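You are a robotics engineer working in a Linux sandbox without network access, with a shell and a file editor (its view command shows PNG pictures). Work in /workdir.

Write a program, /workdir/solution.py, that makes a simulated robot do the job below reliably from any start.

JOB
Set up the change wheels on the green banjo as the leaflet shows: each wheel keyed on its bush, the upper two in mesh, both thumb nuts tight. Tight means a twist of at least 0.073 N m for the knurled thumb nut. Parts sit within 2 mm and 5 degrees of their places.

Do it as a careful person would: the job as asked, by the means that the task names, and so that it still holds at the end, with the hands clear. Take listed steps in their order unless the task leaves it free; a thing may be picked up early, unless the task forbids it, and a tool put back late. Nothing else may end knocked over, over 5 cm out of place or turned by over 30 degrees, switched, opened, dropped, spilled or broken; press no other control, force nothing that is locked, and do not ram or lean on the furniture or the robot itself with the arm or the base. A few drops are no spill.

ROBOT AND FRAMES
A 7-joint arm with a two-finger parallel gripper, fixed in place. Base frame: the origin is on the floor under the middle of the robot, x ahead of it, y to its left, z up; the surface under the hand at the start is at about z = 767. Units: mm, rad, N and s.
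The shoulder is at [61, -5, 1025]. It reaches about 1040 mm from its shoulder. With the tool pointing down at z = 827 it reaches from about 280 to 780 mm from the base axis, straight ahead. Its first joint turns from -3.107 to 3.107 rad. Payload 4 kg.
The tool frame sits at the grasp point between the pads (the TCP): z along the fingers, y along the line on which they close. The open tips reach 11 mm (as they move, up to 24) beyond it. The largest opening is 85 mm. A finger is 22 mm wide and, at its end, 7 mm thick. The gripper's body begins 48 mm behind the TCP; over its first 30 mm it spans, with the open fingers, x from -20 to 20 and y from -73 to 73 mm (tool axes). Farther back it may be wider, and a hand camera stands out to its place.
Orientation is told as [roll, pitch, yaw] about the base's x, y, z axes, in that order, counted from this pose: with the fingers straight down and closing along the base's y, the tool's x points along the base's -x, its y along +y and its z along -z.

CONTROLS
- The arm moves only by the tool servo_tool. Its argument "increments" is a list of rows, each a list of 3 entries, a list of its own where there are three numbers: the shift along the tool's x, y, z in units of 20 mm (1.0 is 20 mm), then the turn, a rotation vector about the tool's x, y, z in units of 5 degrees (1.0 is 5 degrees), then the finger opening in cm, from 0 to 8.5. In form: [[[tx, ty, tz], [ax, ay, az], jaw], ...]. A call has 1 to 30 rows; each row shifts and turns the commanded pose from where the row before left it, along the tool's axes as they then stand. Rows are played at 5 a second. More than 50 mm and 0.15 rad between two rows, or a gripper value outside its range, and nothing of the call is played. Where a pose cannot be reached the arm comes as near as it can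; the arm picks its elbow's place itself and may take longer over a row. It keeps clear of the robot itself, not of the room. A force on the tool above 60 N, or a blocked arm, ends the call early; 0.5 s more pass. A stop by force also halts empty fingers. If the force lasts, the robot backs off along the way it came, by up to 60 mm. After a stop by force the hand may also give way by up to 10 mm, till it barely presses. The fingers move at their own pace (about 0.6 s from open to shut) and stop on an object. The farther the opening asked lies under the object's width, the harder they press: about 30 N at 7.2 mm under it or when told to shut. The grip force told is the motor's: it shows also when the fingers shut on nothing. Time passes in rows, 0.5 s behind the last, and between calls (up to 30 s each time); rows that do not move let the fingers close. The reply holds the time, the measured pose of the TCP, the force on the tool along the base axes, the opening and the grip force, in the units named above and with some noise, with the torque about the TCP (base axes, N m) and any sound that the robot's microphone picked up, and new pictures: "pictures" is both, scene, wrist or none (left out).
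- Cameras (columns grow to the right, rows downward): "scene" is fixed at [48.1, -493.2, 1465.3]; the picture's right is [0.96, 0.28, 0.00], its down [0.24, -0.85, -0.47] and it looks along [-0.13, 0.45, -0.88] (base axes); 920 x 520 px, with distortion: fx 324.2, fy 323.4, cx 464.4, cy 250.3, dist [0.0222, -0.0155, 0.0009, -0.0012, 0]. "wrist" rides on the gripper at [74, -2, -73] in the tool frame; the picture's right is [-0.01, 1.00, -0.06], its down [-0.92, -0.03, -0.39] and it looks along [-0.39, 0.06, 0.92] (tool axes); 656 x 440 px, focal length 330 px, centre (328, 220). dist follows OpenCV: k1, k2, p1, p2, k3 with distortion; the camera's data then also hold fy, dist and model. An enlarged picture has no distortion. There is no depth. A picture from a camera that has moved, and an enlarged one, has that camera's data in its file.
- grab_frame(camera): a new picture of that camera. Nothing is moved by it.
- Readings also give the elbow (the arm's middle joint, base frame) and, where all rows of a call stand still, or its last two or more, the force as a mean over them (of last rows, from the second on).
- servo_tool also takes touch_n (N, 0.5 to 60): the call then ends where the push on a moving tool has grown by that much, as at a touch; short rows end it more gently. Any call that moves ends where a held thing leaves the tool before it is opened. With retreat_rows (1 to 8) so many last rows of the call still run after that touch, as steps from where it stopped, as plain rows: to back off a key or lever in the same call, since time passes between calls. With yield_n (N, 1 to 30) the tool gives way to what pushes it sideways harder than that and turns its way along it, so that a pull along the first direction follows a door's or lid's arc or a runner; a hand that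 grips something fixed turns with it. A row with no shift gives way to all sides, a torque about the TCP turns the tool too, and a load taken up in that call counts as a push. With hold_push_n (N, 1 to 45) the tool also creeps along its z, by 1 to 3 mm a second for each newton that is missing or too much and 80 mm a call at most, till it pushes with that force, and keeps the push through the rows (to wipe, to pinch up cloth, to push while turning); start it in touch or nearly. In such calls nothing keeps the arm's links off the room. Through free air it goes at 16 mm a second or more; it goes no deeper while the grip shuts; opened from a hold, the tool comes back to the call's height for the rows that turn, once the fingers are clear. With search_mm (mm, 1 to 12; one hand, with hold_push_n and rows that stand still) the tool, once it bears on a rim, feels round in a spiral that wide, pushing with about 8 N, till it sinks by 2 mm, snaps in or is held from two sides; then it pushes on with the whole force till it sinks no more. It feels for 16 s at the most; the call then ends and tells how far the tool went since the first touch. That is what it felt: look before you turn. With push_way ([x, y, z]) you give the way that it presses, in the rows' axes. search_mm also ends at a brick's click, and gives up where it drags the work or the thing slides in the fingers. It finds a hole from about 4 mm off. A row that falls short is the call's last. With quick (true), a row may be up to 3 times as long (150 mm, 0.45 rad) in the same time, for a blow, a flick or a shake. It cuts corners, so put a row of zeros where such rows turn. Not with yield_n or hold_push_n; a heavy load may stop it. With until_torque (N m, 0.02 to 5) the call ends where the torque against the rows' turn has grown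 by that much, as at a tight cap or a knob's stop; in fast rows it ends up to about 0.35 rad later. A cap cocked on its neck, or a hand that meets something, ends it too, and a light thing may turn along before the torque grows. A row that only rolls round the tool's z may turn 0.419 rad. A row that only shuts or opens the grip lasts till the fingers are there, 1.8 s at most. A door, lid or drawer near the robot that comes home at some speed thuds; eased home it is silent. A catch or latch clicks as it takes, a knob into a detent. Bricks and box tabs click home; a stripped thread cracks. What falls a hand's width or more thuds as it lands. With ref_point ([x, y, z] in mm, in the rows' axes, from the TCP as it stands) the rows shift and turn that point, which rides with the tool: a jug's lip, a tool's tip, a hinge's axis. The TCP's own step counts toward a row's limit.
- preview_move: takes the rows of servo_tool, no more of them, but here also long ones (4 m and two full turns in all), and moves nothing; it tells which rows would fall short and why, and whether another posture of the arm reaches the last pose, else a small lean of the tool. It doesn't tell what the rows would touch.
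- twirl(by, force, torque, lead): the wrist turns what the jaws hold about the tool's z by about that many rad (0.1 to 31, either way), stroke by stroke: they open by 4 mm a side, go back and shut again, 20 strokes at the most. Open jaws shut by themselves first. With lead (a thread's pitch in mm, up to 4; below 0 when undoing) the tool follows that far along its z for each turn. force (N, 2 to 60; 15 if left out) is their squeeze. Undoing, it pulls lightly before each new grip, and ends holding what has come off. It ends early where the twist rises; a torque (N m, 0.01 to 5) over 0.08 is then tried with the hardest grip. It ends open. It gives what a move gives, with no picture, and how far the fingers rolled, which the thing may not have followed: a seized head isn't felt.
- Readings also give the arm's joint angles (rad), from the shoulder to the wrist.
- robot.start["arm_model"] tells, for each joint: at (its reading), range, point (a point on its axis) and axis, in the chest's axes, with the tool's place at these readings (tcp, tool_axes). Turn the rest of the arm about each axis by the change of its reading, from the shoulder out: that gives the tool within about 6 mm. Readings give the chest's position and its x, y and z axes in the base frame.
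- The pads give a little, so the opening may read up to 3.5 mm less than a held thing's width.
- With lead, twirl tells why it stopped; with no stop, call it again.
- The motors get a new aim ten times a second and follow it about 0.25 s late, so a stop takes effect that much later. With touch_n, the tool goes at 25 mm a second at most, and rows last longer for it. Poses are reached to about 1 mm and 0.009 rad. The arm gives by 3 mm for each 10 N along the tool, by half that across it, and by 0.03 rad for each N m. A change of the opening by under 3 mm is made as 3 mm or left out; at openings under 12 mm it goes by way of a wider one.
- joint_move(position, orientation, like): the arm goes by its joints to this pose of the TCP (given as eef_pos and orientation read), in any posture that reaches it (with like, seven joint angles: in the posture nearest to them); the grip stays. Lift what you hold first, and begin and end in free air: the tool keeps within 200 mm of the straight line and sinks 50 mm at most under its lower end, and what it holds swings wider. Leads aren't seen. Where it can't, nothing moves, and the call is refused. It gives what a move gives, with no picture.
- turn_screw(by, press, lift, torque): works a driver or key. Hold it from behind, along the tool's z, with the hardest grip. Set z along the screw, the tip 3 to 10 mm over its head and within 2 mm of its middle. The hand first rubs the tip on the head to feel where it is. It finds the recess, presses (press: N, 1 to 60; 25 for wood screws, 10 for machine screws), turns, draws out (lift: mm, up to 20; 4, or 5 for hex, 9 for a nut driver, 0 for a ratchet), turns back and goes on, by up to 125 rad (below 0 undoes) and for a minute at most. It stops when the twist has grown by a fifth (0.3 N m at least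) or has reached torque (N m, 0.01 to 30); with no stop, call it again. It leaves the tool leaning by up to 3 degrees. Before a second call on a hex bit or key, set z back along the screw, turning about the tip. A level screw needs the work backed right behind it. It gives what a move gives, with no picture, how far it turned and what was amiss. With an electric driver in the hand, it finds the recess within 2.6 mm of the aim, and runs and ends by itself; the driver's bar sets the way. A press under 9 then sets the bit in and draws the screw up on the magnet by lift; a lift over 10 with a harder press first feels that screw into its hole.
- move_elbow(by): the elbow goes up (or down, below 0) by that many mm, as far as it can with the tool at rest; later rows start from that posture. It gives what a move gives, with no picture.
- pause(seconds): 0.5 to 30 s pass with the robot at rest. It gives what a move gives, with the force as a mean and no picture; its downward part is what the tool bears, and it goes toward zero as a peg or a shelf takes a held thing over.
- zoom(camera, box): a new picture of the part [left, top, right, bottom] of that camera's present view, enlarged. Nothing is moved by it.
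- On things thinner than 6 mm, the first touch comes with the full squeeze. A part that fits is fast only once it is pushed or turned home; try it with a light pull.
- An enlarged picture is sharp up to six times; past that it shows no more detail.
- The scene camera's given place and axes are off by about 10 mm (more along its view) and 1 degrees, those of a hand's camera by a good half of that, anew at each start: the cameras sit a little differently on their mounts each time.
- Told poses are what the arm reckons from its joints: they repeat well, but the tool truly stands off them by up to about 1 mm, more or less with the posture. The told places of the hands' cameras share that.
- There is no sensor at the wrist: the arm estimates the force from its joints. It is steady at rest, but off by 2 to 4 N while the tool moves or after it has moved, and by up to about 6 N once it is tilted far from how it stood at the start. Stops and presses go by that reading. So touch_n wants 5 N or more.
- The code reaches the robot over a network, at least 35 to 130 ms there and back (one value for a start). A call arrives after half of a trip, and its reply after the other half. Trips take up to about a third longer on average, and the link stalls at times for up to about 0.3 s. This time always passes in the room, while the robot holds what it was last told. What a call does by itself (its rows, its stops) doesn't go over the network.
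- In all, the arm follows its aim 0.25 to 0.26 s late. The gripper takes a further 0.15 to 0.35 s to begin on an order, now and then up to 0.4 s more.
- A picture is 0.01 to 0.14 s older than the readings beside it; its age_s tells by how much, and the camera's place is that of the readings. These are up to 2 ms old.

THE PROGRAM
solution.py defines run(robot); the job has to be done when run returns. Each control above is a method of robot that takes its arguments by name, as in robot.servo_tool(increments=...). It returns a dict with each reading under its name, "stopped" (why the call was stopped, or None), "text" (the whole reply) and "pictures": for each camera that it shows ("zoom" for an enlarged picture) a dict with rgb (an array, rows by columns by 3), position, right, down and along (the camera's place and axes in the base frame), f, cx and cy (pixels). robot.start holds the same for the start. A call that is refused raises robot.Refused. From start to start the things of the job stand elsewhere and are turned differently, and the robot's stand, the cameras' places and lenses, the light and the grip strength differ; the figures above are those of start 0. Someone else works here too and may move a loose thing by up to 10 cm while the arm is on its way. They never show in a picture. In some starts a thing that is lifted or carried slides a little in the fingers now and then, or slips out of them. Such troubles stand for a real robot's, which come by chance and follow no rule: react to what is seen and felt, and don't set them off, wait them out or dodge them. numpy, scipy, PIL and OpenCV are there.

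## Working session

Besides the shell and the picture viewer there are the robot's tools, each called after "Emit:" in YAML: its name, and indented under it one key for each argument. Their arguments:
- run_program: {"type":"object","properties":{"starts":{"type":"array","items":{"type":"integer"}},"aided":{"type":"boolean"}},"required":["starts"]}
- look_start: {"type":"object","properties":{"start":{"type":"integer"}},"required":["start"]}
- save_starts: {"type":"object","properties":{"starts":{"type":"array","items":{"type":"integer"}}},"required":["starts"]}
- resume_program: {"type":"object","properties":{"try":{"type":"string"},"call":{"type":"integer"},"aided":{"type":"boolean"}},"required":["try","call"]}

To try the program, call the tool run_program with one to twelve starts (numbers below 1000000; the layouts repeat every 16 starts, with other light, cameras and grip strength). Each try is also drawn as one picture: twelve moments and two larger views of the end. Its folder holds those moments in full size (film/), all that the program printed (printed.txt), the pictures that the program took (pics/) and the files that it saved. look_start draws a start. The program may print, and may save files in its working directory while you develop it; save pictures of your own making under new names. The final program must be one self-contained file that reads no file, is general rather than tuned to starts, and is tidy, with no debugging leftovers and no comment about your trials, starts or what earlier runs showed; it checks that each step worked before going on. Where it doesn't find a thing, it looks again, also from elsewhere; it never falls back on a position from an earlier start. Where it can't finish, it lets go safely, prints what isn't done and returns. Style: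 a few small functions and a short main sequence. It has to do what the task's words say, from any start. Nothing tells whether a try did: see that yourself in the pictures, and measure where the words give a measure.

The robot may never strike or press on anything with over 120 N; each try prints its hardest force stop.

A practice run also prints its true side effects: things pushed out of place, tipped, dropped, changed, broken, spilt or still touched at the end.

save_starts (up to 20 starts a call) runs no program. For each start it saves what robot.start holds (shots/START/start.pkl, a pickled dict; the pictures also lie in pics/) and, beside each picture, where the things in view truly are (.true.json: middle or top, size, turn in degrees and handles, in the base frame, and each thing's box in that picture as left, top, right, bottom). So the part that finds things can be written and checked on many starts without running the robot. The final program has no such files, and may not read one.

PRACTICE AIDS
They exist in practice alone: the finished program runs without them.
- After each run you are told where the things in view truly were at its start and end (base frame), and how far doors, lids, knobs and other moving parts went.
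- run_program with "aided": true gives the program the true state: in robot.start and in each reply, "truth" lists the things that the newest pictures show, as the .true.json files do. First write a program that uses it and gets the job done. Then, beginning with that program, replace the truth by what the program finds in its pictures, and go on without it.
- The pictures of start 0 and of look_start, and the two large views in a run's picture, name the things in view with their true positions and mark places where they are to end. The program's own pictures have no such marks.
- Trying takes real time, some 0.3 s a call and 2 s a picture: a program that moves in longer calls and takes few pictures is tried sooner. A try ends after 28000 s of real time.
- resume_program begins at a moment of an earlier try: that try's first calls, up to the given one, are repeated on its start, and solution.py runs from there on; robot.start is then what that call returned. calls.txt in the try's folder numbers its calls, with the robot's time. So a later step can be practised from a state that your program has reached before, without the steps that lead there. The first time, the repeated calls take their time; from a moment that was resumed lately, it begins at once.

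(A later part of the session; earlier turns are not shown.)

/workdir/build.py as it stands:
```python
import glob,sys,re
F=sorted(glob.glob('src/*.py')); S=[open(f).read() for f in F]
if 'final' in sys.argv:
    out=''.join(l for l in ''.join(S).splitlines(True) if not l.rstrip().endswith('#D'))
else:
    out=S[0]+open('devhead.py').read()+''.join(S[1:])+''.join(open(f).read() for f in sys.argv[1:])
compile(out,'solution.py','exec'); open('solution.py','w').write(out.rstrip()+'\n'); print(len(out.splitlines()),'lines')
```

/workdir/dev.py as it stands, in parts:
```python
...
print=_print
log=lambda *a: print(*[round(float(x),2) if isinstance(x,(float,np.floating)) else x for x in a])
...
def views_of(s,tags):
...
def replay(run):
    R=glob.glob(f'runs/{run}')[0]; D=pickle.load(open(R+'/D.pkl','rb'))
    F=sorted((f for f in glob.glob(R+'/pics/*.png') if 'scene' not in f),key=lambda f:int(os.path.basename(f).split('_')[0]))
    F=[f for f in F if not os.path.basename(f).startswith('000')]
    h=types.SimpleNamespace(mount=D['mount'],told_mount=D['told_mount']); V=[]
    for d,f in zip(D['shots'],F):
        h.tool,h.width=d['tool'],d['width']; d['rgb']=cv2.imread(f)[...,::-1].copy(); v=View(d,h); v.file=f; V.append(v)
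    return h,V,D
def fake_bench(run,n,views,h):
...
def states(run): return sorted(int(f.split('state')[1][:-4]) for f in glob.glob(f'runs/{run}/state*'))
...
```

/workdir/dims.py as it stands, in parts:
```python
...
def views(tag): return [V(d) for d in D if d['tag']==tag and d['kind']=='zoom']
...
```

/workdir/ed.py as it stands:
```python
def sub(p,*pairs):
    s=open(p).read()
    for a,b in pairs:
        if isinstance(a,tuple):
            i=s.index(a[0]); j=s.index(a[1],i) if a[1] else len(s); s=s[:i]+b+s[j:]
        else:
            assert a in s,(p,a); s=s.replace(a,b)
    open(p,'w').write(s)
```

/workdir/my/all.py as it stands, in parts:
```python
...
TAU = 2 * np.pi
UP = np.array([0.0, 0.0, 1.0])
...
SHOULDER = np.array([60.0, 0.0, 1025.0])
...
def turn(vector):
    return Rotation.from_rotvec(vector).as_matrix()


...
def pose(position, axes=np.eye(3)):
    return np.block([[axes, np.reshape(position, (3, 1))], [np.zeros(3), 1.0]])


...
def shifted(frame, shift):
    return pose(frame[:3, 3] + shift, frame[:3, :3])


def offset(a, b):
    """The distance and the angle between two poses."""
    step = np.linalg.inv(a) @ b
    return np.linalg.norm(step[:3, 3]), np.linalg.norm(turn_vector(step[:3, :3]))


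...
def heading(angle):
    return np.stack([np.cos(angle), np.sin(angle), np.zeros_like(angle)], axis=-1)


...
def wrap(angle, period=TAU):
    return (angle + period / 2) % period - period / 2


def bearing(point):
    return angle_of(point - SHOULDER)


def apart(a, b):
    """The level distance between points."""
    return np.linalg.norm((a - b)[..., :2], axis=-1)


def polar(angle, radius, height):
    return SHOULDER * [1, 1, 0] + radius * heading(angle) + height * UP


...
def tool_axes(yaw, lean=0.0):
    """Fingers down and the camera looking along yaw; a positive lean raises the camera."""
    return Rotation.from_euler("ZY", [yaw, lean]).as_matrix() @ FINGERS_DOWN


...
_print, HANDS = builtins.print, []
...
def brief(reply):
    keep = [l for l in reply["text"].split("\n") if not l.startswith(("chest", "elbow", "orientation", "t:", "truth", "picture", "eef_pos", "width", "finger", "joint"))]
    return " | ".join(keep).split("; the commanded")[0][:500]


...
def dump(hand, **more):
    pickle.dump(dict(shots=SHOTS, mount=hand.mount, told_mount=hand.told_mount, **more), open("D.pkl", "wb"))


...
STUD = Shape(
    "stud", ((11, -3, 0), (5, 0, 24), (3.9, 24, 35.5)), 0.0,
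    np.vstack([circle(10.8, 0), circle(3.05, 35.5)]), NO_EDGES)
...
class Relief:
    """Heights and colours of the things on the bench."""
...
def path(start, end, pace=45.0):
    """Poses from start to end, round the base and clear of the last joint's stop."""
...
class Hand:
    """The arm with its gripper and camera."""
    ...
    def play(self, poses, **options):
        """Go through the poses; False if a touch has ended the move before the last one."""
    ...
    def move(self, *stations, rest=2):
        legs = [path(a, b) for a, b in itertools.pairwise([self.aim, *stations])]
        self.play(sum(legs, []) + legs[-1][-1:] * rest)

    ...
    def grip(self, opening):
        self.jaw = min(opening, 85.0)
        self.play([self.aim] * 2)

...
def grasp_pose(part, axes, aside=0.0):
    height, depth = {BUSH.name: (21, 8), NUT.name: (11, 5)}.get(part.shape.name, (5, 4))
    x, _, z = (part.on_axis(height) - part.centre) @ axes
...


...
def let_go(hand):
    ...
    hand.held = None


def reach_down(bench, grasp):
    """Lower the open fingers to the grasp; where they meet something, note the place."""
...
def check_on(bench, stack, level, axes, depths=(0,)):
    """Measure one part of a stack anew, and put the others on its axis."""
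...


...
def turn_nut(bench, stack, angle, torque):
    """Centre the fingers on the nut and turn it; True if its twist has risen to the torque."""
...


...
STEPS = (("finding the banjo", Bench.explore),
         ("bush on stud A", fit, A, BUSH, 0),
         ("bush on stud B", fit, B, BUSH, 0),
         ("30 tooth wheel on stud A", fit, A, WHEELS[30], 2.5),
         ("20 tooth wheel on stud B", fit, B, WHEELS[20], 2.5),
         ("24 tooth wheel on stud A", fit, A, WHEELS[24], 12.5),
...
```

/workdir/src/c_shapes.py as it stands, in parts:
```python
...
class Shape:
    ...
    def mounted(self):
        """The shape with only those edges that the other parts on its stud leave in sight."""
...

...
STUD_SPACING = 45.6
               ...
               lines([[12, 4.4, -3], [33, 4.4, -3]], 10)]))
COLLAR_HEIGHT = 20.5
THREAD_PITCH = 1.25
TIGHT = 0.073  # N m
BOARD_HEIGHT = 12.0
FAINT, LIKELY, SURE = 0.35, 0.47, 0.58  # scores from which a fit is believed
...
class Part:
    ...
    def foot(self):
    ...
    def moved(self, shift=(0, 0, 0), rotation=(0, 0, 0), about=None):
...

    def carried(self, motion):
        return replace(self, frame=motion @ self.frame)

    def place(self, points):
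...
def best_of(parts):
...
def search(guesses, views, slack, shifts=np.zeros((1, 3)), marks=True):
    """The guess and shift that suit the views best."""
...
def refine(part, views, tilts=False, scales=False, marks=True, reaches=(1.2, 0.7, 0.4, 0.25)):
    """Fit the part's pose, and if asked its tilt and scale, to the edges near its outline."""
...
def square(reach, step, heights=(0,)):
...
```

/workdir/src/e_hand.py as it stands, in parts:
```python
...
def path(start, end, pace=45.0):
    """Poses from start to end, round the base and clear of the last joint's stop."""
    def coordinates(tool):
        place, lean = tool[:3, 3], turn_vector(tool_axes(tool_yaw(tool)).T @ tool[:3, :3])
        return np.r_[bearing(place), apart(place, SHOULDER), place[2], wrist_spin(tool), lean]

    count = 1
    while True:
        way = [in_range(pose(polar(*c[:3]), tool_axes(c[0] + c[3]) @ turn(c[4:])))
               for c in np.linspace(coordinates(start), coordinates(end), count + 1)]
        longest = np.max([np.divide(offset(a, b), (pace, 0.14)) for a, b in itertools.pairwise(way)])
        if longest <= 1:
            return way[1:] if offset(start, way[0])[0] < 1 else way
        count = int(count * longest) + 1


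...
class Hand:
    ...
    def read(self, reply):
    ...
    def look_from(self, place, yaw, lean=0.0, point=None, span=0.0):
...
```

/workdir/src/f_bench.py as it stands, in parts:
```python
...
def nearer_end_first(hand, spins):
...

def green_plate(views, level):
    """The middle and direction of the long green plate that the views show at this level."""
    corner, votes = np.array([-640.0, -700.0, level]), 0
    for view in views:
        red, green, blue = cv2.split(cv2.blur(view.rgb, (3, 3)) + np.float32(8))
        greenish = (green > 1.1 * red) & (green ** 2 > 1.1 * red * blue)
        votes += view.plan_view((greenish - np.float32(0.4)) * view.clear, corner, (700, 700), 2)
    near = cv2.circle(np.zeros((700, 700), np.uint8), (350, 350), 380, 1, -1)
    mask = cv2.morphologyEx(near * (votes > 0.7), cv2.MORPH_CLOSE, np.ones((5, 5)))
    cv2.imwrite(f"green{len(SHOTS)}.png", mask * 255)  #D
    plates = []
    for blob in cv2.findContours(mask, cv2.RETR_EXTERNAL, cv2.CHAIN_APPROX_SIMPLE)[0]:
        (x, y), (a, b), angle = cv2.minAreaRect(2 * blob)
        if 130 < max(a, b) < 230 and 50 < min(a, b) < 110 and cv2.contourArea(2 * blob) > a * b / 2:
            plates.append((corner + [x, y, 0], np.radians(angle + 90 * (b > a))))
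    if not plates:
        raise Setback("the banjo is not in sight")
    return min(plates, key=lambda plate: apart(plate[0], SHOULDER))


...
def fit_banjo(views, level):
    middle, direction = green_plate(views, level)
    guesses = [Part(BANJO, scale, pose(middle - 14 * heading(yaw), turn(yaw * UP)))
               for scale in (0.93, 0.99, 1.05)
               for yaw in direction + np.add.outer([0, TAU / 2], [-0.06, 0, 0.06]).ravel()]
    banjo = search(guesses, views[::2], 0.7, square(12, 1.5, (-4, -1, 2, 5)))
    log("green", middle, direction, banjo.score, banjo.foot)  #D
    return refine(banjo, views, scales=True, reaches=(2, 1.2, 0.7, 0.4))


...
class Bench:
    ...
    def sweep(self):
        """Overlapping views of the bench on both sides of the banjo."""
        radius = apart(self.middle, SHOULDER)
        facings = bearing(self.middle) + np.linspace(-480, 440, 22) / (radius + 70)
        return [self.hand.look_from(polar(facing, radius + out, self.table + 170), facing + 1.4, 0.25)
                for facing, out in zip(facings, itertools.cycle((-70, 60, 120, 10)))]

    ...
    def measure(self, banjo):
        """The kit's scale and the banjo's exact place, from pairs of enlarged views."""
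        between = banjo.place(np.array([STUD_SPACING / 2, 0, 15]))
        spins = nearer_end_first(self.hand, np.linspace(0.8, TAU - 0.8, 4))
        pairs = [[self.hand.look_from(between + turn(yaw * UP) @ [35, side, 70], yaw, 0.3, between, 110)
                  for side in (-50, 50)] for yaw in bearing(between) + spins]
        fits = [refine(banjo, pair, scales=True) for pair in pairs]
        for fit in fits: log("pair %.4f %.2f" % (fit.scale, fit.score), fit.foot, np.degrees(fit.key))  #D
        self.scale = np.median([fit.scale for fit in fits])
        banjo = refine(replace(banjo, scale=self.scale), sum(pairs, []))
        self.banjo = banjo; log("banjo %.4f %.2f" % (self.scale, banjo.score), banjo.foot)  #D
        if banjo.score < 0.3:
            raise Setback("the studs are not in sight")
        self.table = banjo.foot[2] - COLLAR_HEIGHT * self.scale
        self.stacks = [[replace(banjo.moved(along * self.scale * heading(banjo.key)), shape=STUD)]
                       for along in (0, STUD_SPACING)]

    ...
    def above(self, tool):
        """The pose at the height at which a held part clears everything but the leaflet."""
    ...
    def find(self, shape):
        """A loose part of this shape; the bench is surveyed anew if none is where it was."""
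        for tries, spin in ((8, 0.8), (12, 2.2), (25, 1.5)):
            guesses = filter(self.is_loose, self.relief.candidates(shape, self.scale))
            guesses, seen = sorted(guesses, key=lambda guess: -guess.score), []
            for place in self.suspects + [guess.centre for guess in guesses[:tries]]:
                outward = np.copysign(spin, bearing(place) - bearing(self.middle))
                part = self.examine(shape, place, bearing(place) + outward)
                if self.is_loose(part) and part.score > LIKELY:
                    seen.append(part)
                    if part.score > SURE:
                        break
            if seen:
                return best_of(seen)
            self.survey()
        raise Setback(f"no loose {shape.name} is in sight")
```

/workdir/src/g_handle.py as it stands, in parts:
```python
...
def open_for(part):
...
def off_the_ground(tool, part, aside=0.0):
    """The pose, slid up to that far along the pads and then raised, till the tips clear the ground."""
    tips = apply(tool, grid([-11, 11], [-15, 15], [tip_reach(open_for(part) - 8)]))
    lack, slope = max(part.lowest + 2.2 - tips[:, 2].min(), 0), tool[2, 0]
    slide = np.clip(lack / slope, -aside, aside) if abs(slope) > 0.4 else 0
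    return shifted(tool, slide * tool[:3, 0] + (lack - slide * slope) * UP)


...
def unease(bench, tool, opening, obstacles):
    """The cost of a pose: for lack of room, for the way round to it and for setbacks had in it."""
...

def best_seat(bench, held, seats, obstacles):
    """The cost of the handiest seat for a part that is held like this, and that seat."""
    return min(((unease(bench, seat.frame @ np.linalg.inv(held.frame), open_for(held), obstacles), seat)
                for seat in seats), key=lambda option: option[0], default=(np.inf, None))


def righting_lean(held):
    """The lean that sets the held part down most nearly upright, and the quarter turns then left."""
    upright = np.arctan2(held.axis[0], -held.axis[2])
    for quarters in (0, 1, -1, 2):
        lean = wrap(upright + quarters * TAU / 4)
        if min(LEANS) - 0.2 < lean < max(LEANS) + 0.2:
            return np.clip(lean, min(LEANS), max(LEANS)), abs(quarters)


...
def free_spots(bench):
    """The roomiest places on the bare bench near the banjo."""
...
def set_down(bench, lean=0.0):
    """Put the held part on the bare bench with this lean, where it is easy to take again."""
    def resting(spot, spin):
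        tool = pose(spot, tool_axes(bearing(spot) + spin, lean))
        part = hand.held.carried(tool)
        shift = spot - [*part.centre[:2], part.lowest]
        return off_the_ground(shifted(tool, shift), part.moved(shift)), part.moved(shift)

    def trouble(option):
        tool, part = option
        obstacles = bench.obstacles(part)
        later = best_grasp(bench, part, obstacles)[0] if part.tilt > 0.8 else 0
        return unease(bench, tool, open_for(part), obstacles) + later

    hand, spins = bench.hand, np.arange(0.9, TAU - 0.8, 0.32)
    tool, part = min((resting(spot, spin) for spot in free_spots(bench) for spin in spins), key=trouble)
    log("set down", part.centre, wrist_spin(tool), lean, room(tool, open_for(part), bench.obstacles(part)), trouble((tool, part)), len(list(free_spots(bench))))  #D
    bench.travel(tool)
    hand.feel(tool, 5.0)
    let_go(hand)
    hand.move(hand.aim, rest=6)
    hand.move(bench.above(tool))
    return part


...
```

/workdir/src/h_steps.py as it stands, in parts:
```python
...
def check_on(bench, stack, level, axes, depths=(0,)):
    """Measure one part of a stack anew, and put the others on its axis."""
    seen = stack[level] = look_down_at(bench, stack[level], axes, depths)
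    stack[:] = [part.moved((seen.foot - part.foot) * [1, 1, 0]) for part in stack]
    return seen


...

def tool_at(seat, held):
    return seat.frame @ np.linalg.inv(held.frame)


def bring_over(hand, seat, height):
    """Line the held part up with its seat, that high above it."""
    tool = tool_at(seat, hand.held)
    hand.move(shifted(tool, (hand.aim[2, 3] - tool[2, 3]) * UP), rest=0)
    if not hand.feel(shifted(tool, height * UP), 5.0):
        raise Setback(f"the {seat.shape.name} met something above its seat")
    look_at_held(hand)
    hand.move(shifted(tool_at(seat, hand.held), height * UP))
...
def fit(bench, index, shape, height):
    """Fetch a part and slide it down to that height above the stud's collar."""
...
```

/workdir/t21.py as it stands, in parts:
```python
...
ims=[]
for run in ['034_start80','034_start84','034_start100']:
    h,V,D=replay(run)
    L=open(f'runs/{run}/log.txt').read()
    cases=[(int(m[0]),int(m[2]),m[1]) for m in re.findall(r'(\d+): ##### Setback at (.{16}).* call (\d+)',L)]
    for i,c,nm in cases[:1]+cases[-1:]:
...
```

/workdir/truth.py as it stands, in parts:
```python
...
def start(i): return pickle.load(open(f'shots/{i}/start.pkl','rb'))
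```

View /workdir/my/a.png

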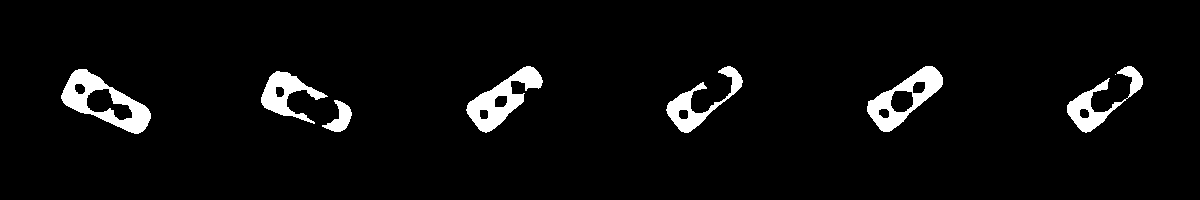

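```bash
cd /workdir && cp -r src src_034 && cat > e1.py <<'E'
from ed import sub
sub('src/c_shapes.py',
("COLLAR_HEIGHT = 20.5\n","COLLAR_HEIGHT = 20.5\nPLATE_MIDDLE = 14.0  # from stud A toward stud B\n"))
sub('src/e_hand.py',
("""        longest = np.max([np.divide(offset(a, b), (pace, 0.14)) for a, b in itertools.pairwise(way)])
""","""        steps = [offset(a, b) for a, b in itertools.pairwise(way)]
        longest = np.divide(steps, (pace, 0.14)).max()
"""))
sub('src/f_bench.py',
("def green_plate(views, level):","def green_plate(views, level, bridge=5):"),
("np.ones((5, 5))","np.ones((bridge, bridge))"),
("pose(middle - 14 * heading(yaw)","pose(middle - PLATE_MIDDLE * heading(yaw)"),
(("        radius = apart(self.middle, SHOULDER)\n","        fits = [refine(banjo, pair"),
'''        radius, height = apart(self.middle, SHOULDER), self.table + 170
        facings = bearing(self.middle) + np.linspace(-480, 440, 22) / (radius + 70)
        return [self.hand.look_from(polar(facing, radius + out, height), facing + 1.4, 0.25)
                for facing, out in zip(facings, itertools.cycle((-70, 60, 120, 10)))]

    def survey(self):
        self.relief = Relief(self.sweep(), self.table)
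        with suppress(Setback):
            self.follow_banjo()

    def follow_banjo(self):
        """Move the stacks along if the survey shows that the banjo has been moved."""
        def fit_near(part, place):
            return search([part.over(place)], self.relief.views_of(place), 0.8, square(9, 1), False)

        stud = self.stacks[0][0]
        middle, direction = green_plate(self.relief.views, stud.foot[2] - 3, 21)
        ahead = self.scale * heading(stud.key + wrap(direction - stud.key, TAU / 2))
        for stack, along in zip(self.stacks, (0, STUD_SPACING)):
            places = stack[0].foot, middle + (along - PLATE_MIDDLE) * ahead
            top = best_of(fit_near(stack[-1], place) for place in places)
            log("follow", stack[-1].shape.name, places[1] - places[0], top.foot - stack[-1].foot, [round(fit_near(stack[-1], place).score, 2) for place in places])  #D
            if top.score > FAINT and apart(top.foot, stack[0].foot) > 4:
                stack[:], self.middle = [part.over(top.foot) for part in stack], middle

    def measure(self, banjo):
        """The kit's scale and the banjo's exact place, from pairs of enlarged views."""
        hand, between = self.hand, banjo.place(np.array([STUD_SPACING / 2, 0, 15]))
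        spins = nearer_end_first(hand, np.linspace(0.8, TAU - 0.8, 4))
        pairs = [[hand.look_from(between + turn(yaw * UP) @ [35, side, 70], yaw, 0.3, between, 110)
                  for side in (-50, 50)] for yaw in bearing(between) + spins]
'''),
("        if banjo.score < 0.3:\n","        if min(fit.score for fit in fits) < FAINT:\n"),
("((8, 0.8), (12, 2.2), (25, 1.5))","((8, 1.0), (12, 2.2), (25, 1.5))"))
sub('src/c_shapes.py',
("    def carried(self, motion):","    def over(self, place):\n        return self.moved((place - self.foot) * [1, 1, 0])\n\n    def carried(self, motion):"))
sub('src/h_steps.py',
("[part.moved((seen.foot - part.foot) * [1, 1, 0]) for part in stack]","[part.over(seen.foot) for part in stack]"),
("def tool_at(seat, held):\n    return seat.frame @ np.linalg.inv(held.frame)\n\n\n",""))
sub('src/g_handle.py',
('"""The pose, slid up to that far along the pads and then raised, till the tips clear the ground."""','"""The pose, slid up to that far along the pads and raised, till the tips clear the ground."""'),
(("def best_seat(","def righting_lean"),'''def tool_at(seat, held):
    return seat.frame @ np.linalg.inv(held.frame)


def best_seat(bench, held, seats, obstacles):
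    """The cost of the handiest seat for a part that is held like this, and that seat."""
    costs = [unease(bench, tool_at(seat, held), open_for(held), obstacles) for seat in seats]
    return min(zip(costs, seats), key=lambda option: option[0], default=(np.inf, None))


'''),
('"""The lean that sets the held part down most nearly upright, and the quarter turns then left."""','"""The lean that sets the held part down most nearly upright, and the quarter turns left."""'),
("""    tool, part = min((resting(spot, spin) for spot in free_spots(bench) for spin in spins), key=trouble)
""","""    options = [resting(spot, spin) for spot in free_spots(bench) for spin in spins]
    tool, part = min(options, key=trouble)
"""))
E
python e1.py && cat > t20.py <<'E'
from dev import *
import dev,re,sys
rng=np.random.default_rng(1)
for run in ['034_start80','034_start84','034_start100','034_start89','034_start92','030_start71','030_start74','030_start70','034_start88']:
    h,V,D=replay(run)
    L=open(f'runs/{run}/log.txt').read()
    z=[i for i,v in enumerate(V) if 'zoom' in v.file][0]
    cases=[(z-23,states(run)[0],'first')]+[(int(m[0]),int(m[2]),m[1]) for m in re.findall(r'(\d+): ##### Setback at (.{16}).* call (\d+)',L)]
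    for i,c,nm in cases:
        n=max(s for s in states(run) if s<=c); b=fake_bench(run,n,V[:1],h)
        W=V[i+1:i+23]; b.relief=Relief.__new__(Relief); b.relief.views=W
        true=[s[0].foot for s in b.stacks]
        sh=rng.uniform(15,100)*heading(rng.uniform(0,TAU)); ro=rng.uniform(-.4,.4)*UP
        for s in b.stacks: s[:]=[(replace(p,shape=p.shape.mounted()) if k else p).moved(sh,ro,true[0]) for k,p in enumerate(s)]
        out=[]; dev.log=lambda *a: out.append((a[1][:5],[float(x) for x in a[-1]]))
        try: b.follow_banjo()
        except Setback as e: out.append(e)
        print(run[-3:],out,[round(float(apart(s[0].foot,t)),1) for s,t in zip(b.stacks,true)])
    del V
E
python t20.py; rm -f green*.png
```

```text
t80 [('stud', [0.06, 0.85]), ('stud', [0.04, 0.76])] [0.6, 0.8]
t80 [('24 to', [0.06, 0.53]), ('20 to', [0.09, 0.53])] [0.9, 1.4]
t80 [('24 to', [0.06, 0.52]), ('36 to', [0.16, 0.55])] [0.5, 0.4]
t80 [('thumb', [0.17, 0.7]), ('36 to', [0.33, 0.57])] [0.8, 3.5]
t80 [('thumb', [0.08, 0.74]), ('36 to', [0.1, 0.57])] [0.3, 3.4]
t84 [('stud', [0.06, 0.8]), ('stud', [0.04, 0.73])] [0.4, 0.6]
t84 [('bush', [0.04, 0.56]), ('bush', [0.08, 0.52])] [0.6, 0.3]
t84 [('30 to', [0.16, 0.36]), ('bush', [0.66, 0.48])] [0.3, 42.3]
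t84 [('thumb', [0.04, 0.71]), ('36 to', [0.08, 0.56])] [0.2, 0.5]
100 [('stud', [0.04, 0.84]), ('stud', [0.02, 0.82])] [0.5, 0.3]
100 [('30 to', [0.13, 0.29]), ('bush', [0.04, 0.58])] [58.9, 0.5]
100 [('24 to', [0.05, 0.58]), ('36 to', [0.14, 0.58])] [0.5, 0.2]
100 [('thumb', [0.11, 0.63]), ('36 to', [0.17, 0.54])] [0.7, 0.8]
t89 [('stud', [0.13, 0.91]), ('stud', [0.09, 0.83])] [0.2, 0.1]
t89 [('stud', [0.09, 0.88]), ('stud', [0.13, 0.81])] [0.3, 0.7]
t92 [('stud', [0.1, 0.86]), ('stud', [0.18, 0.78])] [0.9, 0.7]
t92 [('bush', [0.14, 0.53]), ('bush', [0.09, 0.52])] [1.9, 1.0]
t92 [('bush', [0.02, 0.56]), ('bush', [0.02, 0.54])] [2.0, 1.1]
t71 [('stud', [0.09, 0.82]), ('stud', [0.11, 0.84])] [0.6, 0.4]
t71 [('stud', [0.11, 0.86]), ('stud', [0.08, 0.88])] [0.3, 0.3]
t71 [('30 to', [0.17, 0.31]), ('20 to', [0.15, 0.38])] [38.3, 0.2]
t74 [('stud', [0.05, 0.85]), ('stud', [0.03, 0.81])] [0.2, 0.3]
t74 [('30 to', [0.12, 0.36]), ('bush', [0.04, 0.51])] [0.7, 1.2]
t70 [('stud', [0.08, 0.81]), ('stud', [0.12, 0.79])] [0.4, 0.5]
t70 [('24 to', [0.03, 0.57]), ('20 to', [0.12, 0.45])] [0.5, 0.3]
t88 [('stud', [0.17, 0.87]), ('stud', [0.19, 0.79])] [0.3, 0.4]
```

```bash
cd /workdir && cat > e1.py <<'E'
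from ed import sub
sub('src/f_bench.py',
(("        def fit_near(part, place):","    def measure("),
'''        def tops_near(places):
            return [search([stack[-1].over(at)], self.relief.views_of(at), 0.8, square(9, 1), False)
                    for stack, at in zip(self.stacks, places)]

        old = np.array([stack[0].foot for stack in self.stacks])
        middle, direction = green_plate(self.relief.views, old[0, 2] - 3, 21)
        ahead = heading(direction) * np.sign(heading(direction) @ (old[1] - old[0]))
        new = middle + self.scale * np.outer([-PLATE_MIDDLE, STUD_SPACING - PLATE_MIDDLE], ahead)
        log("follow", apart(new, old))  #D
        if apart(new, old).max() > 7:
            tops = max(map(tops_near, (old, new)), key=lambda tops: min(top.score for top in tops))
            self.middle = middle
            self.stacks = [[part.over(top.foot) for part in stack]
                           for stack, top in zip(self.stacks, tops)]

'''))
sub('t20.py',("out.append((a[1][:5],[float(x) for x in a[-1]]))","0"))
E
python e1.py; python t20.py | tr '\n' ' '; rm -f green*.png
cat > x8.py <<'E'


def shove(bench, shift, swing):
    hand, stack = bench.hand, bench.stacks[0]
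    top = stack[-1]; saved = [list(s) for s in bench.stacks]
    axes = tool_axes(bearing(top.foot) + TAU / 2); hand.jaw = open_for(top)
    top = check_on(bench, stack, -1, axes, (-2, 0, 2))
    g = shifted(grasp_pose(top, axes), (15 if top.shape is STUD else 0) * UP)
    reach_down(bench, g); hand.grip(0)
    hand.play(path(hand.aim, pose(hand.aim[:3, 3] + shift * heading(bearing(top.foot) + 2.7), turn(swing * UP) @ hand.aim[:3, :3]), 3.0))
    let_go(hand); hand.move(bench.above(hand.aim)); bench.stacks = saved


def extra(bench, index):
    for _ in range(2):
        turn_nut(bench, bench.stacks[index], 0.1, 0.25)


_run = run


def run(robot):
    global STEPS
    k = int(abs(robot.start["eef_pos"][0]) * 10) % 3
    S = list(STEPS); S.insert(11, ("extra", extra, B)); S.insert(9, ("extra", extra, A))
    S.insert([1, 4, 7][k], ("shove", shove, 30, 0.1)); STEPS = S
    try:
        _run(robot)
    except Exception:
        import traceback
        log(traceback.format_exc()); _print("CRASH", traceback.format_exc()[-250:])
    finally:
        dump(HANDS[0])
E
python build.py x8.py
```

```text
t80 [] [0.6, 0.8] t80 [] [0.9, 1.4] t80 [] [0.5, 0.4] t80 [] [0.8, 3.5] t80 [] [0.3, 3.4] t84 [] [0.4, 0.6] t84 [] [0.6, 0.3] t84 [] [0.3, 0.3] t84 [] [0.2, 0.5] 100 [] [0.5, 0.3] 100 [] [0.5, 0.5] 100 [] [0.5, 0.2] 100 [] [0.7, 0.8] t89 [] [0.2, 0.1] t89 [] [0.3, 0.7] t92 [] [0.9, 0.7] t92 [] [1.9, 1.0] t92 [] [2.0, 1.1] t71 [] [0.6, 0.4] t71 [] [0.3, 0.3] t71 [] [0.2, 0.2] t74 [] [0.2, 0.3] t74 [] [0.7, 1.2] t70 [] [0.4, 0.5] t70 [] [0.5, 0.3] t88 [] [0.3, 0.4] 1578 lines
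```

Emit:
run_program:
  starts: [101,102,106,107,109,110]
  aided: true

```text
start 101: the program ran to its end; ended at 1618 s after 776 calls; force stops 0; side effects: none; picture: runs/035_start101/film.png
truly, at the start (base frame, mm): gear banjo middle [550.0, -100.0, 801.0], turned -6.0 degrees; keyed bush middle [666.0, -362.0, 797.0], turned -65.0 degrees; keyed bush middle [528.0, -390.0, 797.0], turned -127.0 degrees; thirty tooth wheel middle [653.0, 233.0, 790.0], turned -154.0 degrees; twenty-four tooth wheel middle [653.0, -185.0, 790.0], turned 135.0 degrees; twenty tooth wheel middle [682.0, 43.0, 790.0], turned -130.0 degrees; thirty-six tooth wheel middle [721.0, 178.0, 790.0], turned 159.0 degrees; knurled thumb nut middle [640.0, -415.0, 780.0], turned 64.0 degrees; knurled thumb nut middle [626.0, -382.0, 793.0], turned -82.0 degrees; bush and nut board middle [580.0, -307.0, 782.0], turned -73.0 degrees; thirty-three tooth wheel middle [649.0, -286.0, 790.0], turned -67.0 degrees; twenty-seven tooth wheel middle [562.0, 92.0, 790.0], turned -86.0 degrees
truly, at the end (base frame, mm): gear banjo middle [530.0, -86.0, 801.0], turned -37.0 degrees; thirty tooth wheel middle [518.0, -77.0, 802.0], turned -147.0 degrees; twenty-four tooth wheel middle [518.0, -77.0, 813.0], turned -150.0 degrees; thirty-six tooth wheel middle [557.0, -105.0, 813.0], turned -66.0 degrees; knurled thumb nut middle [518.0, -77.0, 828.0], turned 65.0 degrees; knurled thumb nut middle [556.0, -105.0, 828.0], turned -86.0 degrees; twenty-seven tooth wheel middle [562.0, 92.0, 790.0], turned -86.0 degrees; bush and nut board middle [580.0, -307.0, 782.0], turned -73.0 degrees; thirty-three tooth wheel middle [649.0, -286.0, 790.0], turned -67.0 degrees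; change wheel board middle [617.0, 134.0, 781.0], turned -100.0 degrees; change wheel train leaflet middle [857.0, -157.0, 906.0], turned -93.0 degrees
Setback at bush on stud B: the fingers have missed the bush t 250.7 call 176
Setback at 20 tooth wheel on stud B: the bush is not where it was t 486.2 call 329
Setback at thumb nut on stud B: the 36 tooth wheel is not where it was t 1146.5 call 620
The wheels are set up. t 1617.8 call 776

start 102: the program ran to its end; ended at 1792 s after 921 calls; force stops 0; side effects: none; picture: runs/035_start102/film.png
truly, at the start (base frame, mm): gear banjo middle [397.0, -508.0, 712.0], turned -59.0 degrees; keyed bush middle [206.0, -706.0, 708.0], turned -37.0 degrees; keyed bush middle [114.0, -682.0, 708.0], turned -132.0 degrees; thirty tooth wheel middle [510.0, -354.0, 701.0], turned -53.0 degrees; twenty-four tooth wheel middle [151.0, -617.0, 701.0], turned 79.0 degrees; twenty tooth wheel middle [501.0, -457.0, 701.0], turned -33.0 degrees; thirty-six tooth wheel middle [630.0, -374.0, 701.0], turned 10.0 degrees; knurled thumb nut middle [214.0, -744.0, 704.0], turned -127.0 degrees; knurled thumb nut middle [225.0, -579.0, 704.0], turned 154.0 degrees; twenty-seven tooth wheel middle [466.0, -391.0, 701.0], turned -115.0 degrees; change wheel board middle [528.0, -383.0, 694.0], turned -129.0 degrees
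truly, at the end (base frame, mm): gear banjo middle [387.0, -479.0, 712.0], turned -76.0 degrees; thirty tooth wheel middle [384.0, -466.0, 713.0], turned -39.0 degrees; twenty-four tooth wheel middle [384.0, -466.0, 722.0], turned -37.0 degrees; thirty-six tooth wheel middle [395.0, -508.0, 722.0], turned -76.0 degrees; knurled thumb nut middle [394.0, -508.0, 736.0], turned -93.0 degrees; knurled thumb nut middle [384.0, -466.0, 736.0], turned 112.0 degrees; twenty-seven tooth wheel middle [467.0, -389.0, 701.0], turned -116.0 degrees; change wheel board middle [530.0, -382.0, 694.0], turned -130.0 degrees; bush and nut board middle [216.0, -650.0, 694.0], turned -126.0 degrees; thirty-three tooth wheel middle [269.0, -689.0, 701.0], turned -120.0 degrees
Setback at bush on stud A: stopped in row 4: the held thing left the tool; the commanded pose is now the measured one t 211.0 call 143
Setback at bush on stud A: stopped in row 4: the held thing left the tool; the commanded pose is now the measured one t 316.8 call 214
Setback at bush on stud B: stopped in row 4: the held thing left the tool; the commanded pose is now the measured one t 490.1 call 322
Setback at 20 tooth wheel on stud B: the bush is not where it was t 732.0 call 472
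Setback at thumb nut on stud B: the 36 tooth wheel is not where it was t 1412.0 call 788
The wheels are set up. t 1792.2 call 921

start 106: the program ran to its end; ended at 1262 s after 884 calls; force stops 0; side effects: none; picture: runs/035_start106/film.png
truly, at the start (base frame, mm): gear banjo middle [472.0, -398.0, 802.0], turned -157.0 degrees; keyed bush middle [438.0, -557.0, 797.0], turned 62.0 degrees; keyed bush middle [235.0, -590.0, 797.0], turned -16.0 degrees; thirty tooth wheel middle [672.0, -137.0, 790.0], turned -147.0 degrees; twenty-four tooth wheel middle [269.0, -535.0, 790.0], turned -13.0 degrees; twenty tooth wheel middle [715.0, -320.0, 790.0], turned -48.0 degrees; thirty-six tooth wheel middle [758.0, -202.0, 790.0], turned -45.0 degrees; knurled thumb nut middle [284.0, -670.0, 794.0], turned 62.0 degrees; knurled thumb nut middle [455.0, -592.0, 794.0], turned 110.0 degrees; twenty-seven tooth wheel middle [602.0, -257.0, 790.0], turned -120.0 degrees; change wheel board middle [670.0, -253.0, 782.0], turned -134.0 degrees
truly, at the end (base frame, mm): gear banjo middle [472.0, -398.0, 802.0], turned -157.0 degrees; keyed bush middle [486.0, -393.0, 807.0], turned 30.0 degrees; keyed bush middle [442.0, -411.0, 807.0], turned 21.0 degrees; thirty tooth wheel middle [486.0, -392.0, 803.0], turned 28.0 degrees; twenty-four tooth wheel middle [486.0, -393.0, 813.0], turned 35.0 degrees; thirty-six tooth wheel middle [442.0, -411.0, 813.0], turned 19.0 degrees; knurled thumb nut middle [284.0, -670.0, 794.0], turned 62.0 degrees; knurled thumb nut middle [455.0, -592.0, 794.0], turned 110.0 degrees; twenty-seven tooth wheel middle [602.0, -257.0, 790.0], turned -120.0 degrees; bush and nut board middle [335.0, -580.0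, 783.0], turned -136.0 degrees; change wheel board middle [670.0, -253.0, 782.0], turned -134.0 degrees; thirty-three tooth wheel middle [384.0, -631.0, 790.0], turned -130.0 degrees
Setback at 20 tooth wheel on stud B: stopped in row 4: the held thing left the tool; the commanded pose is now the measured one t 365.2 call 243
Setback at 36 tooth wheel on stud B, in mesh: stopped in row 15: the held thing left the tool; the commanded pose is now the measured one t 589.8 call 398
Setback at shove: the fingers met something on their way down t 860.1 call 570
Setback at shove: the fingers met something on their way down t 927.2 call 622
Setback at shove: the fingers met something on their way down t 993.6 call 674
Setback at shove: the fingers met something on their way down t 1060.1 call 726
Setback at shove: the fingers met something on their way down t 1126.7 call 778
Setback at shove: the fingers met something on their way down t 1193.2 call 830
Setback at shove: the fingers met something on their way down t 1259.1 call 882
Not done: shove; thumb nut on stud A; thumb nut A tight; extra; thumb nut on stud B; thumb nut B tight; extra t 1261.9 call 884

start 107: the program ran to its end; ended at 1397 s after 665 calls; force stops 0; side effects: none; picture: runs/035_start107/film.png
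truly, at the start (base frame, mm): gear banjo middle [451.0, -446.0, 735.0], turned -25.0 degrees; keyed bush middle [303.0, -529.0, 731.0], turned 31.0 degrees; keyed bush middle [330.0, -501.0, 731.0], turned -129.0 degrees; thirty tooth wheel middle [666.0, -272.0, 725.0], turned -179.0 degrees; twenty-four tooth wheel middle [402.0, -551.0, 725.0], turned 68.0 degrees; twenty tooth wheel middle [673.0, -398.0, 725.0], turned 175.0 degrees; thirty-six tooth wheel middle [754.0, -310.0, 725.0], turned -141.0 degrees; knurled thumb nut middle [471.0, -595.0, 728.0], turned -14.0 degrees; knurled thumb nut middle [337.0, -604.0, 728.0], turned 144.0 degrees; twenty-seven tooth wheel middle [591.0, -317.0, 725.0], turned -108.0 degrees; change wheel board middle [652.0, -300.0, 717.0], turned -122.0 degrees
truly, at the end (base frame, mm): gear banjo middle [446.0, -416.0, 735.0], turned -40.0 degrees; thirty tooth wheel middle [435.0, -408.0, 736.0], turned -32.0 degrees; twenty-four tooth wheel middle [435.0, -408.0, 746.0], turned -34.0 degrees; thirty-six tooth wheel middle [469.0, -435.0, 746.0], turned 172.0 degrees; knurled thumb nut middle [469.0, -436.0, 759.0], turned -82.0 degrees; knurled thumb nut middle [435.0, -408.0, 759.0], turned 142.0 degrees; twenty-seven tooth wheel middle [591.0, -317.0, 725.0], turned -108.0 degrees; change wheel board middle [652.0, -300.0, 717.0], turned -122.0 degrees; bush and nut board middle [364.0, -614.0, 718.0], turned -116.0 degrees; thirty-three tooth wheel middle [423.0, -642.0, 725.0], turned -110.0 degrees
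Setback at 20 tooth wheel on stud B: the bush is not where it was t 391.3 call 258
The wheels are set up. t 1397.0 call 665

start 109: the program ran to its end; ended at 1348 s after 653 calls; force stops 0; side effects: none; picture: runs/035_start109/film.png
truly, at the start (base frame, mm): gear banjo middle [328.0, -445.0, 677.0], turned -5.0 degrees; keyed bush middle [229.0, -623.0, 673.0], turned -33.0 degrees; keyed bush middle [174.0, -538.0, 673.0], turned 77.0 degrees; thirty tooth wheel middle [470.0, -172.0, 666.0], turned 94.0 degrees; twenty-four tooth wheel middle [279.0, -554.0, 666.0], turned -72.0 degrees; twenty tooth wheel middle [497.0, -334.0, 666.0], turned 73.0 degrees; thirty-six tooth wheel middle [601.0, -278.0, 666.0], turned -108.0 degrees; knurled thumb nut middle [204.0, -719.0, 658.0], turned 124.0 degrees; knurled thumb nut middle [146.0, -639.0, 669.0], turned 37.0 degrees; bush and nut board middle [224.0, -601.0, 659.0], turned -119.0 degrees; thirty-three tooth wheel middle [279.0, -632.0, 666.0], turned -113.0 degrees
truly, at the end (base frame, mm): gear banjo middle [324.0, -422.0, 677.0], turned -24.0 degrees; thirty tooth wheel middle [312.0, -418.0, 677.0], turned 55.0 degrees; twenty-four tooth wheel middle [312.0, -418.0, 687.0], turned 57.0 degrees; thirty-six tooth wheel middle [351.0, -434.0, 687.0], turned -22.0 degrees; knurled thumb nut middle [351.0, -434.0, 700.0], turned 54.0 degrees; knurled thumb nut middle [312.0, -417.0, 700.0], turned -33.0 degrees; twenty-seven tooth wheel middle [445.0, -296.0, 666.0], turned -104.0 degrees; change wheel board middle [503.0, -277.0, 659.0], turned -118.0 degrees; bush and nut board middle [224.0, -601.0, 659.0], turned -119.0 degrees; thirty-three tooth wheel middle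 [279.0, -632.0, 666.0], turned -113.0 degrees; change wheel train leaflet middle [523.0, -627.0, 776.0], turned -129.0 degrees
Setback at 20 tooth wheel on stud B: the bush is not where it was t 433.6 call 285
The wheels are set up. t 1347.9 call 653

start 110: the program ran to its end; ended at 1481 s after 1009 calls; force stops 0; side effects: none; picture: runs/035_start110/film.png
truly, at the start (base frame, mm): gear banjo middle [475.0, -329.0, 681.0], turned -95.0 degrees; keyed bush middle [326.0, -531.0, 678.0], turned -66.0 degrees; keyed bush middle [350.0, -503.0, 678.0], turned 113.0 degrees; thirty tooth wheel middle [609.0, -131.0, 671.0], turned 127.0 degrees; twenty-four tooth wheel middle [451.0, -487.0, 671.0], turned 176.0 degrees; twenty tooth wheel middle [617.0, -233.0, 671.0], turned -158.0 degrees; thirty-six tooth wheel middle [704.0, -213.0, 671.0], turned 5.0 degrees; knurled thumb nut middle [325.0, -593.0, 674.0], turned 89.0 degrees; knurled thumb nut middle [486.0, -513.0, 674.0], turned -37.0 degrees; twenty-seven tooth wheel middle [561.0, -206.0, 671.0], turned -109.0 degrees; change wheel board middle [620.0, -191.0, 664.0], turned -123.0 degrees
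truly, at the end (base frame, mm): gear banjo middle [474.0, -330.0, 681.0], turned -96.0 degrees; keyed bush middle [471.0, -359.0, 686.0], turned -93.0 degrees; keyed bush middle [476.0, -317.0, 686.0], turned 144.0 degrees; thirty tooth wheel middle [475.0, -317.0, 682.0], turned 148.0 degrees; twenty-four tooth wheel middle [476.0, -317.0, 692.0], turned 148.0 degrees; thirty-six tooth wheel middle [471.0, -359.0, 692.0], turned -94.0 degrees; knurled thumb nut middle [325.0, -593.0, 674.0], turned 89.0 degrees; knurled thumb nut middle [486.0, -513.0, 674.0], turned -37.0 degrees; twenty-seven tooth wheel middle [561.0, -206.0, 671.0], turned -109.0 degrees; change wheel board middle [620.0, -191.0, 664.0], turned -123.0 degrees; bush and nut board middle [373.0, -518.0, 664.0], turned -137.0 degrees; thirty-three tooth wheel middle [416.0, -565.0, 671.0], turned -131.0 degrees; change wheel train leaflet middle [674.0, -514.0, 778.0], turned -131.0 degrees
Setback at 36 tooth wheel on stud B, in mesh: stopped in row 4: the held thing left the tool; the commanded pose is now the measured one t 494.8 call 323
Setback at 36 tooth wheel on stud B, in mesh: stopped in row 12: the held thing left the tool; the commanded pose is now the measured one t 652.3 call 428
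Setback at 36 tooth wheel on stud B, in mesh: stopped in row 4: the held thing left the tool; the commanded pose is now the measured one t 798.9 call 527
Setback at shove: the fingers met something on their way down t 1077.6 call 695
Setback at shove: the fingers met something on their way down t 1145.0 call 747
Setback at shove: the fingers met something on their way down t 1211.6 call 799
Setback at shove: the fingers met something on their way down t 1278.1 call 851
Setback at shove: the fingers met something on their way down t 1345.5 call 903
Setback at shove: the fingers met something on their way down t 1412.0 call 955
Setback at shove: the fingers met something on their way down t 1478.5 call 1007
Not done: shove; thumb nut on stud A; thumb nut A tight; extra; thumb nut on stud B; thumb nut B tight; extra t 1481.2 call 1009
```

```bash
cd /workdir && for s in 101 102 107 109; do echo == $s; grep -hE "twirl.*(0.1,|rose)|follow|Setback" runs/035_start$s/log.txt | sed -E "s/'lead.*\} \[[^]]*\]//; s/ +/ /g; s/the twist at the wrist//; s/to the torque asked for//; s/\[[0-9., -]*\], //g; s/4999*//" | cut -c1-100; done
```

```text
== 101
73: ##### Setback at bush on stud B: the fingers have missed the bush t 250.7 call 176
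95: follow [2.45 3.46]
133: ##### Setback at 20 tooth wheel on stud B: the bush is not where it was t 486.2 call 329
155: follow [26.31 25.51]
217: twirl {'by': 20, 'torque': 0.0292, 7.92  rose  [(-8.0), (114.0)]
219: twirl {'by': 0.1, 'torque': 0.109, 0.1 [(-8.0), (108.0)]
221: twirl {'by': 0.1, 'torque': 0.109, 0.1 [(-8.0), (102.0)]
223: twirl {'by': 0.1, 'torque': 0.109, 0.1 [(-8.0), (97.0)]
225: twirl {'by': 0.1, 'torque': 0.109, 0.0  rose  [(-11.0), (92.0)]
228: twirl {'by': 0.1, 'torque': 0.25, 0.0  rose  [(-19.0), (86.0)]
230: twirl {'by': 0.1, 'torque': 0.25, 0.1 [(-21.0), (80.0)]
241: ##### Setback at thumb nut on stud B: the 36 tooth wheel is not where it was t 1146.5 call 620
263: follow [ 2.2 16.64]
282: twirl {'by': 20, 'torque': 0.0292, 10.91  rose  [(-22.0), (-49.0)]
284: twirl {'by': 0.1, 'torque': 0.109, 0.1 [(-22.0), (-55.0)]
286: twirl {'by': 0.1, 'torque': 0.109, 0.1 [(-22.0), (-61.0)]
288: twirl {'by': 0.1, 'torque': 0.109, 0.1 [(-22.0), (-66.0)]
290: twirl {'by': 0.1, 'torque': 0.109, 0.0  rose  [(-24.0), (-72.0)]
293: twirl {'by': 0.1, 'torque': 0.25, 0.0  rose  [(-31.0), (-81.0)]
295: twirl {'by': 0.1, 'torque': 0.25, 0.0  rose  [(-37.0), (-86.0)]
== 102
60: ##### Setback at bush on stud A: stopped in row 4: the held thing left the tool; the commanded p
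82: follow [0.96 1.15]
91: ##### Setback at bush on stud A: stopped in row 4: the held thing left the tool; the commanded p
113: follow [0.62 0.81]
135: ##### Setback at bush on stud B: stopped in row 4: the held thing left the tool; the commanded 
157: follow [1.74 2.09]
195: ##### Setback at 20 tooth wheel on stud B: the bush is not where it was t 732.0 call 472
217: follow [29.33 28.75]
278: twirl {'by': 20, 'torque': 0.0292, 5.08  rose  [(-60.0), (145.0)]
280: twirl {'by': 0.1, 'torque': 0.109, 0.1 [(-60.0), (139.0)]
282: twirl {'by': 0.1, 'torque': 0.109, 0.1 [(-60.0), (134.0)]
284: twirl {'by': 0.1, 'torque': 0.109, 0.1 [(-60.0), (128.0)]
286: twirl {'by': 0.1, 'torque': 0.109, 0.0  rose  [(-69.0), (123.0)]
289: twirl {'by': 0.1, 'torque': 0.25, 0.1 [(-71.0), (118.0)]
291: twirl {'by': 0.1, 'torque': 0.25, 0.1 [(-71.0), (117.0)]
312: ##### Setback at thumb nut on stud B: the 36 tooth wheel is not where it was t 1412.0 call 788
334: follow [ 1.09 12.16]
353: twirl {'by': 20, 'torque': 0.0292, 5.46  rose  [(-72.0), (-89.0)]
355: twirl {'by': 0.1, 'torque': 0.109, 0.0  rose  [(-75.0), (-91.0)]
358: twirl {'by': 0.1, 'torque': 0.25, 0.1 [(-76.0), (-93.0)]
360: twirl {'by': 0.1, 'torque': 0.25, 0.1 [(-76.0), (-93.0)]
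== 107
102: ##### Setback at 20 tooth wheel on stud B: the bush is not where it was t 391.3 call 258
124: follow [25.92 23.08]
197: twirl {'by': 20, 'torque': 0.0292, 8.2  rose  [(-30.0), (170.0)]
199: twirl {'by': 0.1, 'torque': 0.109, 0.1 [(-30.0), (165.0)]
201: twirl {'by': 0.1, 'torque': 0.109, 0.1 [(-30.0), (159.0)]
203: twirl {'by': 0.1, 'torque': 0.109, 0.1 [(-30.0), (154.0)]
205: twirl {'by': 0.1, 'torque': 0.109, 0.0  rose  [(-30.0), (152.0)]
208: twirl {'by': 0.1, 'torque': 0.25, 0.1 [(-30.0), (151.0)]
210: twirl {'by': 0.1, 'torque': 0.25, 0.1 [(-31.0), (151.0)]
229: twirl {'by': 20, 'torque': 0.0292, 5.34  rose  [(-31.0), (-53.0)]
231: twirl {'by': 0.1, 'torque': 0.109, 0.1 [(-31.0), (-58.0)]
233: twirl {'by': 0.1, 'torque': 0.109, 0.1 [(-31.0), (-64.0)]
235: twirl {'by': 0.1, 'torque': 0.109, 0.1 [(-31.0), (-69.0)]
237: twirl {'by': 0.1, 'torque': 0.109, 0.0  rose  [(-35.0), (-75.0)]
240: twirl {'by': 0.1, 'torque': 0.25, 0.1 [(-38.0), (-80.0)]
242: twirl {'by': 0.1, 'torque': 0.25, 0.1 [(-40.0), (-82.0)]
== 109
112: ##### Setback at 20 tooth wheel on stud B: the bush is not where it was t 433.6 call 285
134: follow [26.18 20.13]
202: twirl {'by': 20, 'torque': 0.0292, 4.8  rose  [(-14.0), (-14.0)]
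204: twirl {'by': 0.1, 'torque': 0.109, 0.1 [(-14.0), (-20.0)]
206: twirl {'by': 0.1, 'torque': 0.109, 0.1 [(-14.0), (-25.0)]
208: twirl {'by': 0.1, 'torque': 0.109, 0.0  rose  [(-19.0), (-28.0)]
211: twirl {'by': 0.1, 'torque': 0.25, 0.0  rose  [(-23.0), (-33.0)]
213: twirl {'by': 0.1, 'torque': 0.25, 0.0  rose  [(-23.0), (-33.0)]
232: twirl {'by': 20, 'torque': 0.0292, 5.08  rose  [(-24.0), (62.0)]
234: twirl {'by': 0.1, 'torque': 0.109, 0.1 [(-24.0), (57.0)]
236: twirl {'by': 0.1, 'torque': 0.109, 0.0  rose  [(-24.0), (54.0)]
239: twirl {'by': 0.1, 'torque': 0.25, 0.0  rose  [(-24.0), (54.0)]
241: twirl {'by': 0.1, 'torque': 0.25, 0.0  rose  [(-24.0), (54.0)]
```

```bash
cd /workdir && sed -n '/^28[4-9]: twirl/p' runs/035_start102/log.txt | sed -E "s/'lead.*\} //" | cut -c1-220; cat > x9.py <<'E'


def probe(bench):
    st = bench.stacks[0]
    for limit in (0.045, 0.06, 0.075, 0.09):
        turn_nut(bench, st, -0.6, 0.5)
        for _ in range(9):
            if turn_nut(bench, st, 0.1, limit):
                break
        log("text", bench.hand.last)
        for _ in range(9):
            if turn_nut(bench, st, 0.1, 0.11):
                break
        log("text", bench.hand.last)


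_run = run
_read = Hand.read


def read(self, reply):
    if "fingers rolled" in reply: self.last = brief(reply)
    return _read(self, reply)


def twirl(self, _t=Hand.twirl, **o):
    if o["by"] < 0: o = dict(by=o["by"])
    return _t(self, **o)


Hand.read, Hand.twirl = read, twirl


def run(robot):
    global STEPS
    STEPS = [STEPS[0], STEPS[1], STEPS[7], STEPS[8], ("probe", probe)]
    try:
        _run(robot)
    except Exception:
        import traceback
        log(traceback.format_exc()); _print("CRASH", traceback.format_exc()[-250:])
    finally:
        dump(HANDS[0])
E
python build.py x9.py
```

```text
284: twirl {'by': 0.1, 'torque': 0.10949999999999999, [ 0.37 -0.25  0.06] 0.1  [([391.0, -478.0, 712.0], -60.0), ([384.0, -466.0, 736.0], 128.0)]
286: twirl {'by': 0.1, 'torque': 0.10949999999999999, [-0.01 -0.02  0.07] 0.0 the twist at the wrist rose to the torque asked for [([388.0, -479.0, 712.0], -69.0), ([383.0, -467.0, 736.0], 123.0)]
289: twirl {'by': 0.1, 'torque': 0.25, [-0.13  0.47 -0.45] 0.1  [([388.0, -479.0, 712.0], -71.0), ([383.0, -467.0, 736.0], 118.0)]
1588 lines
```

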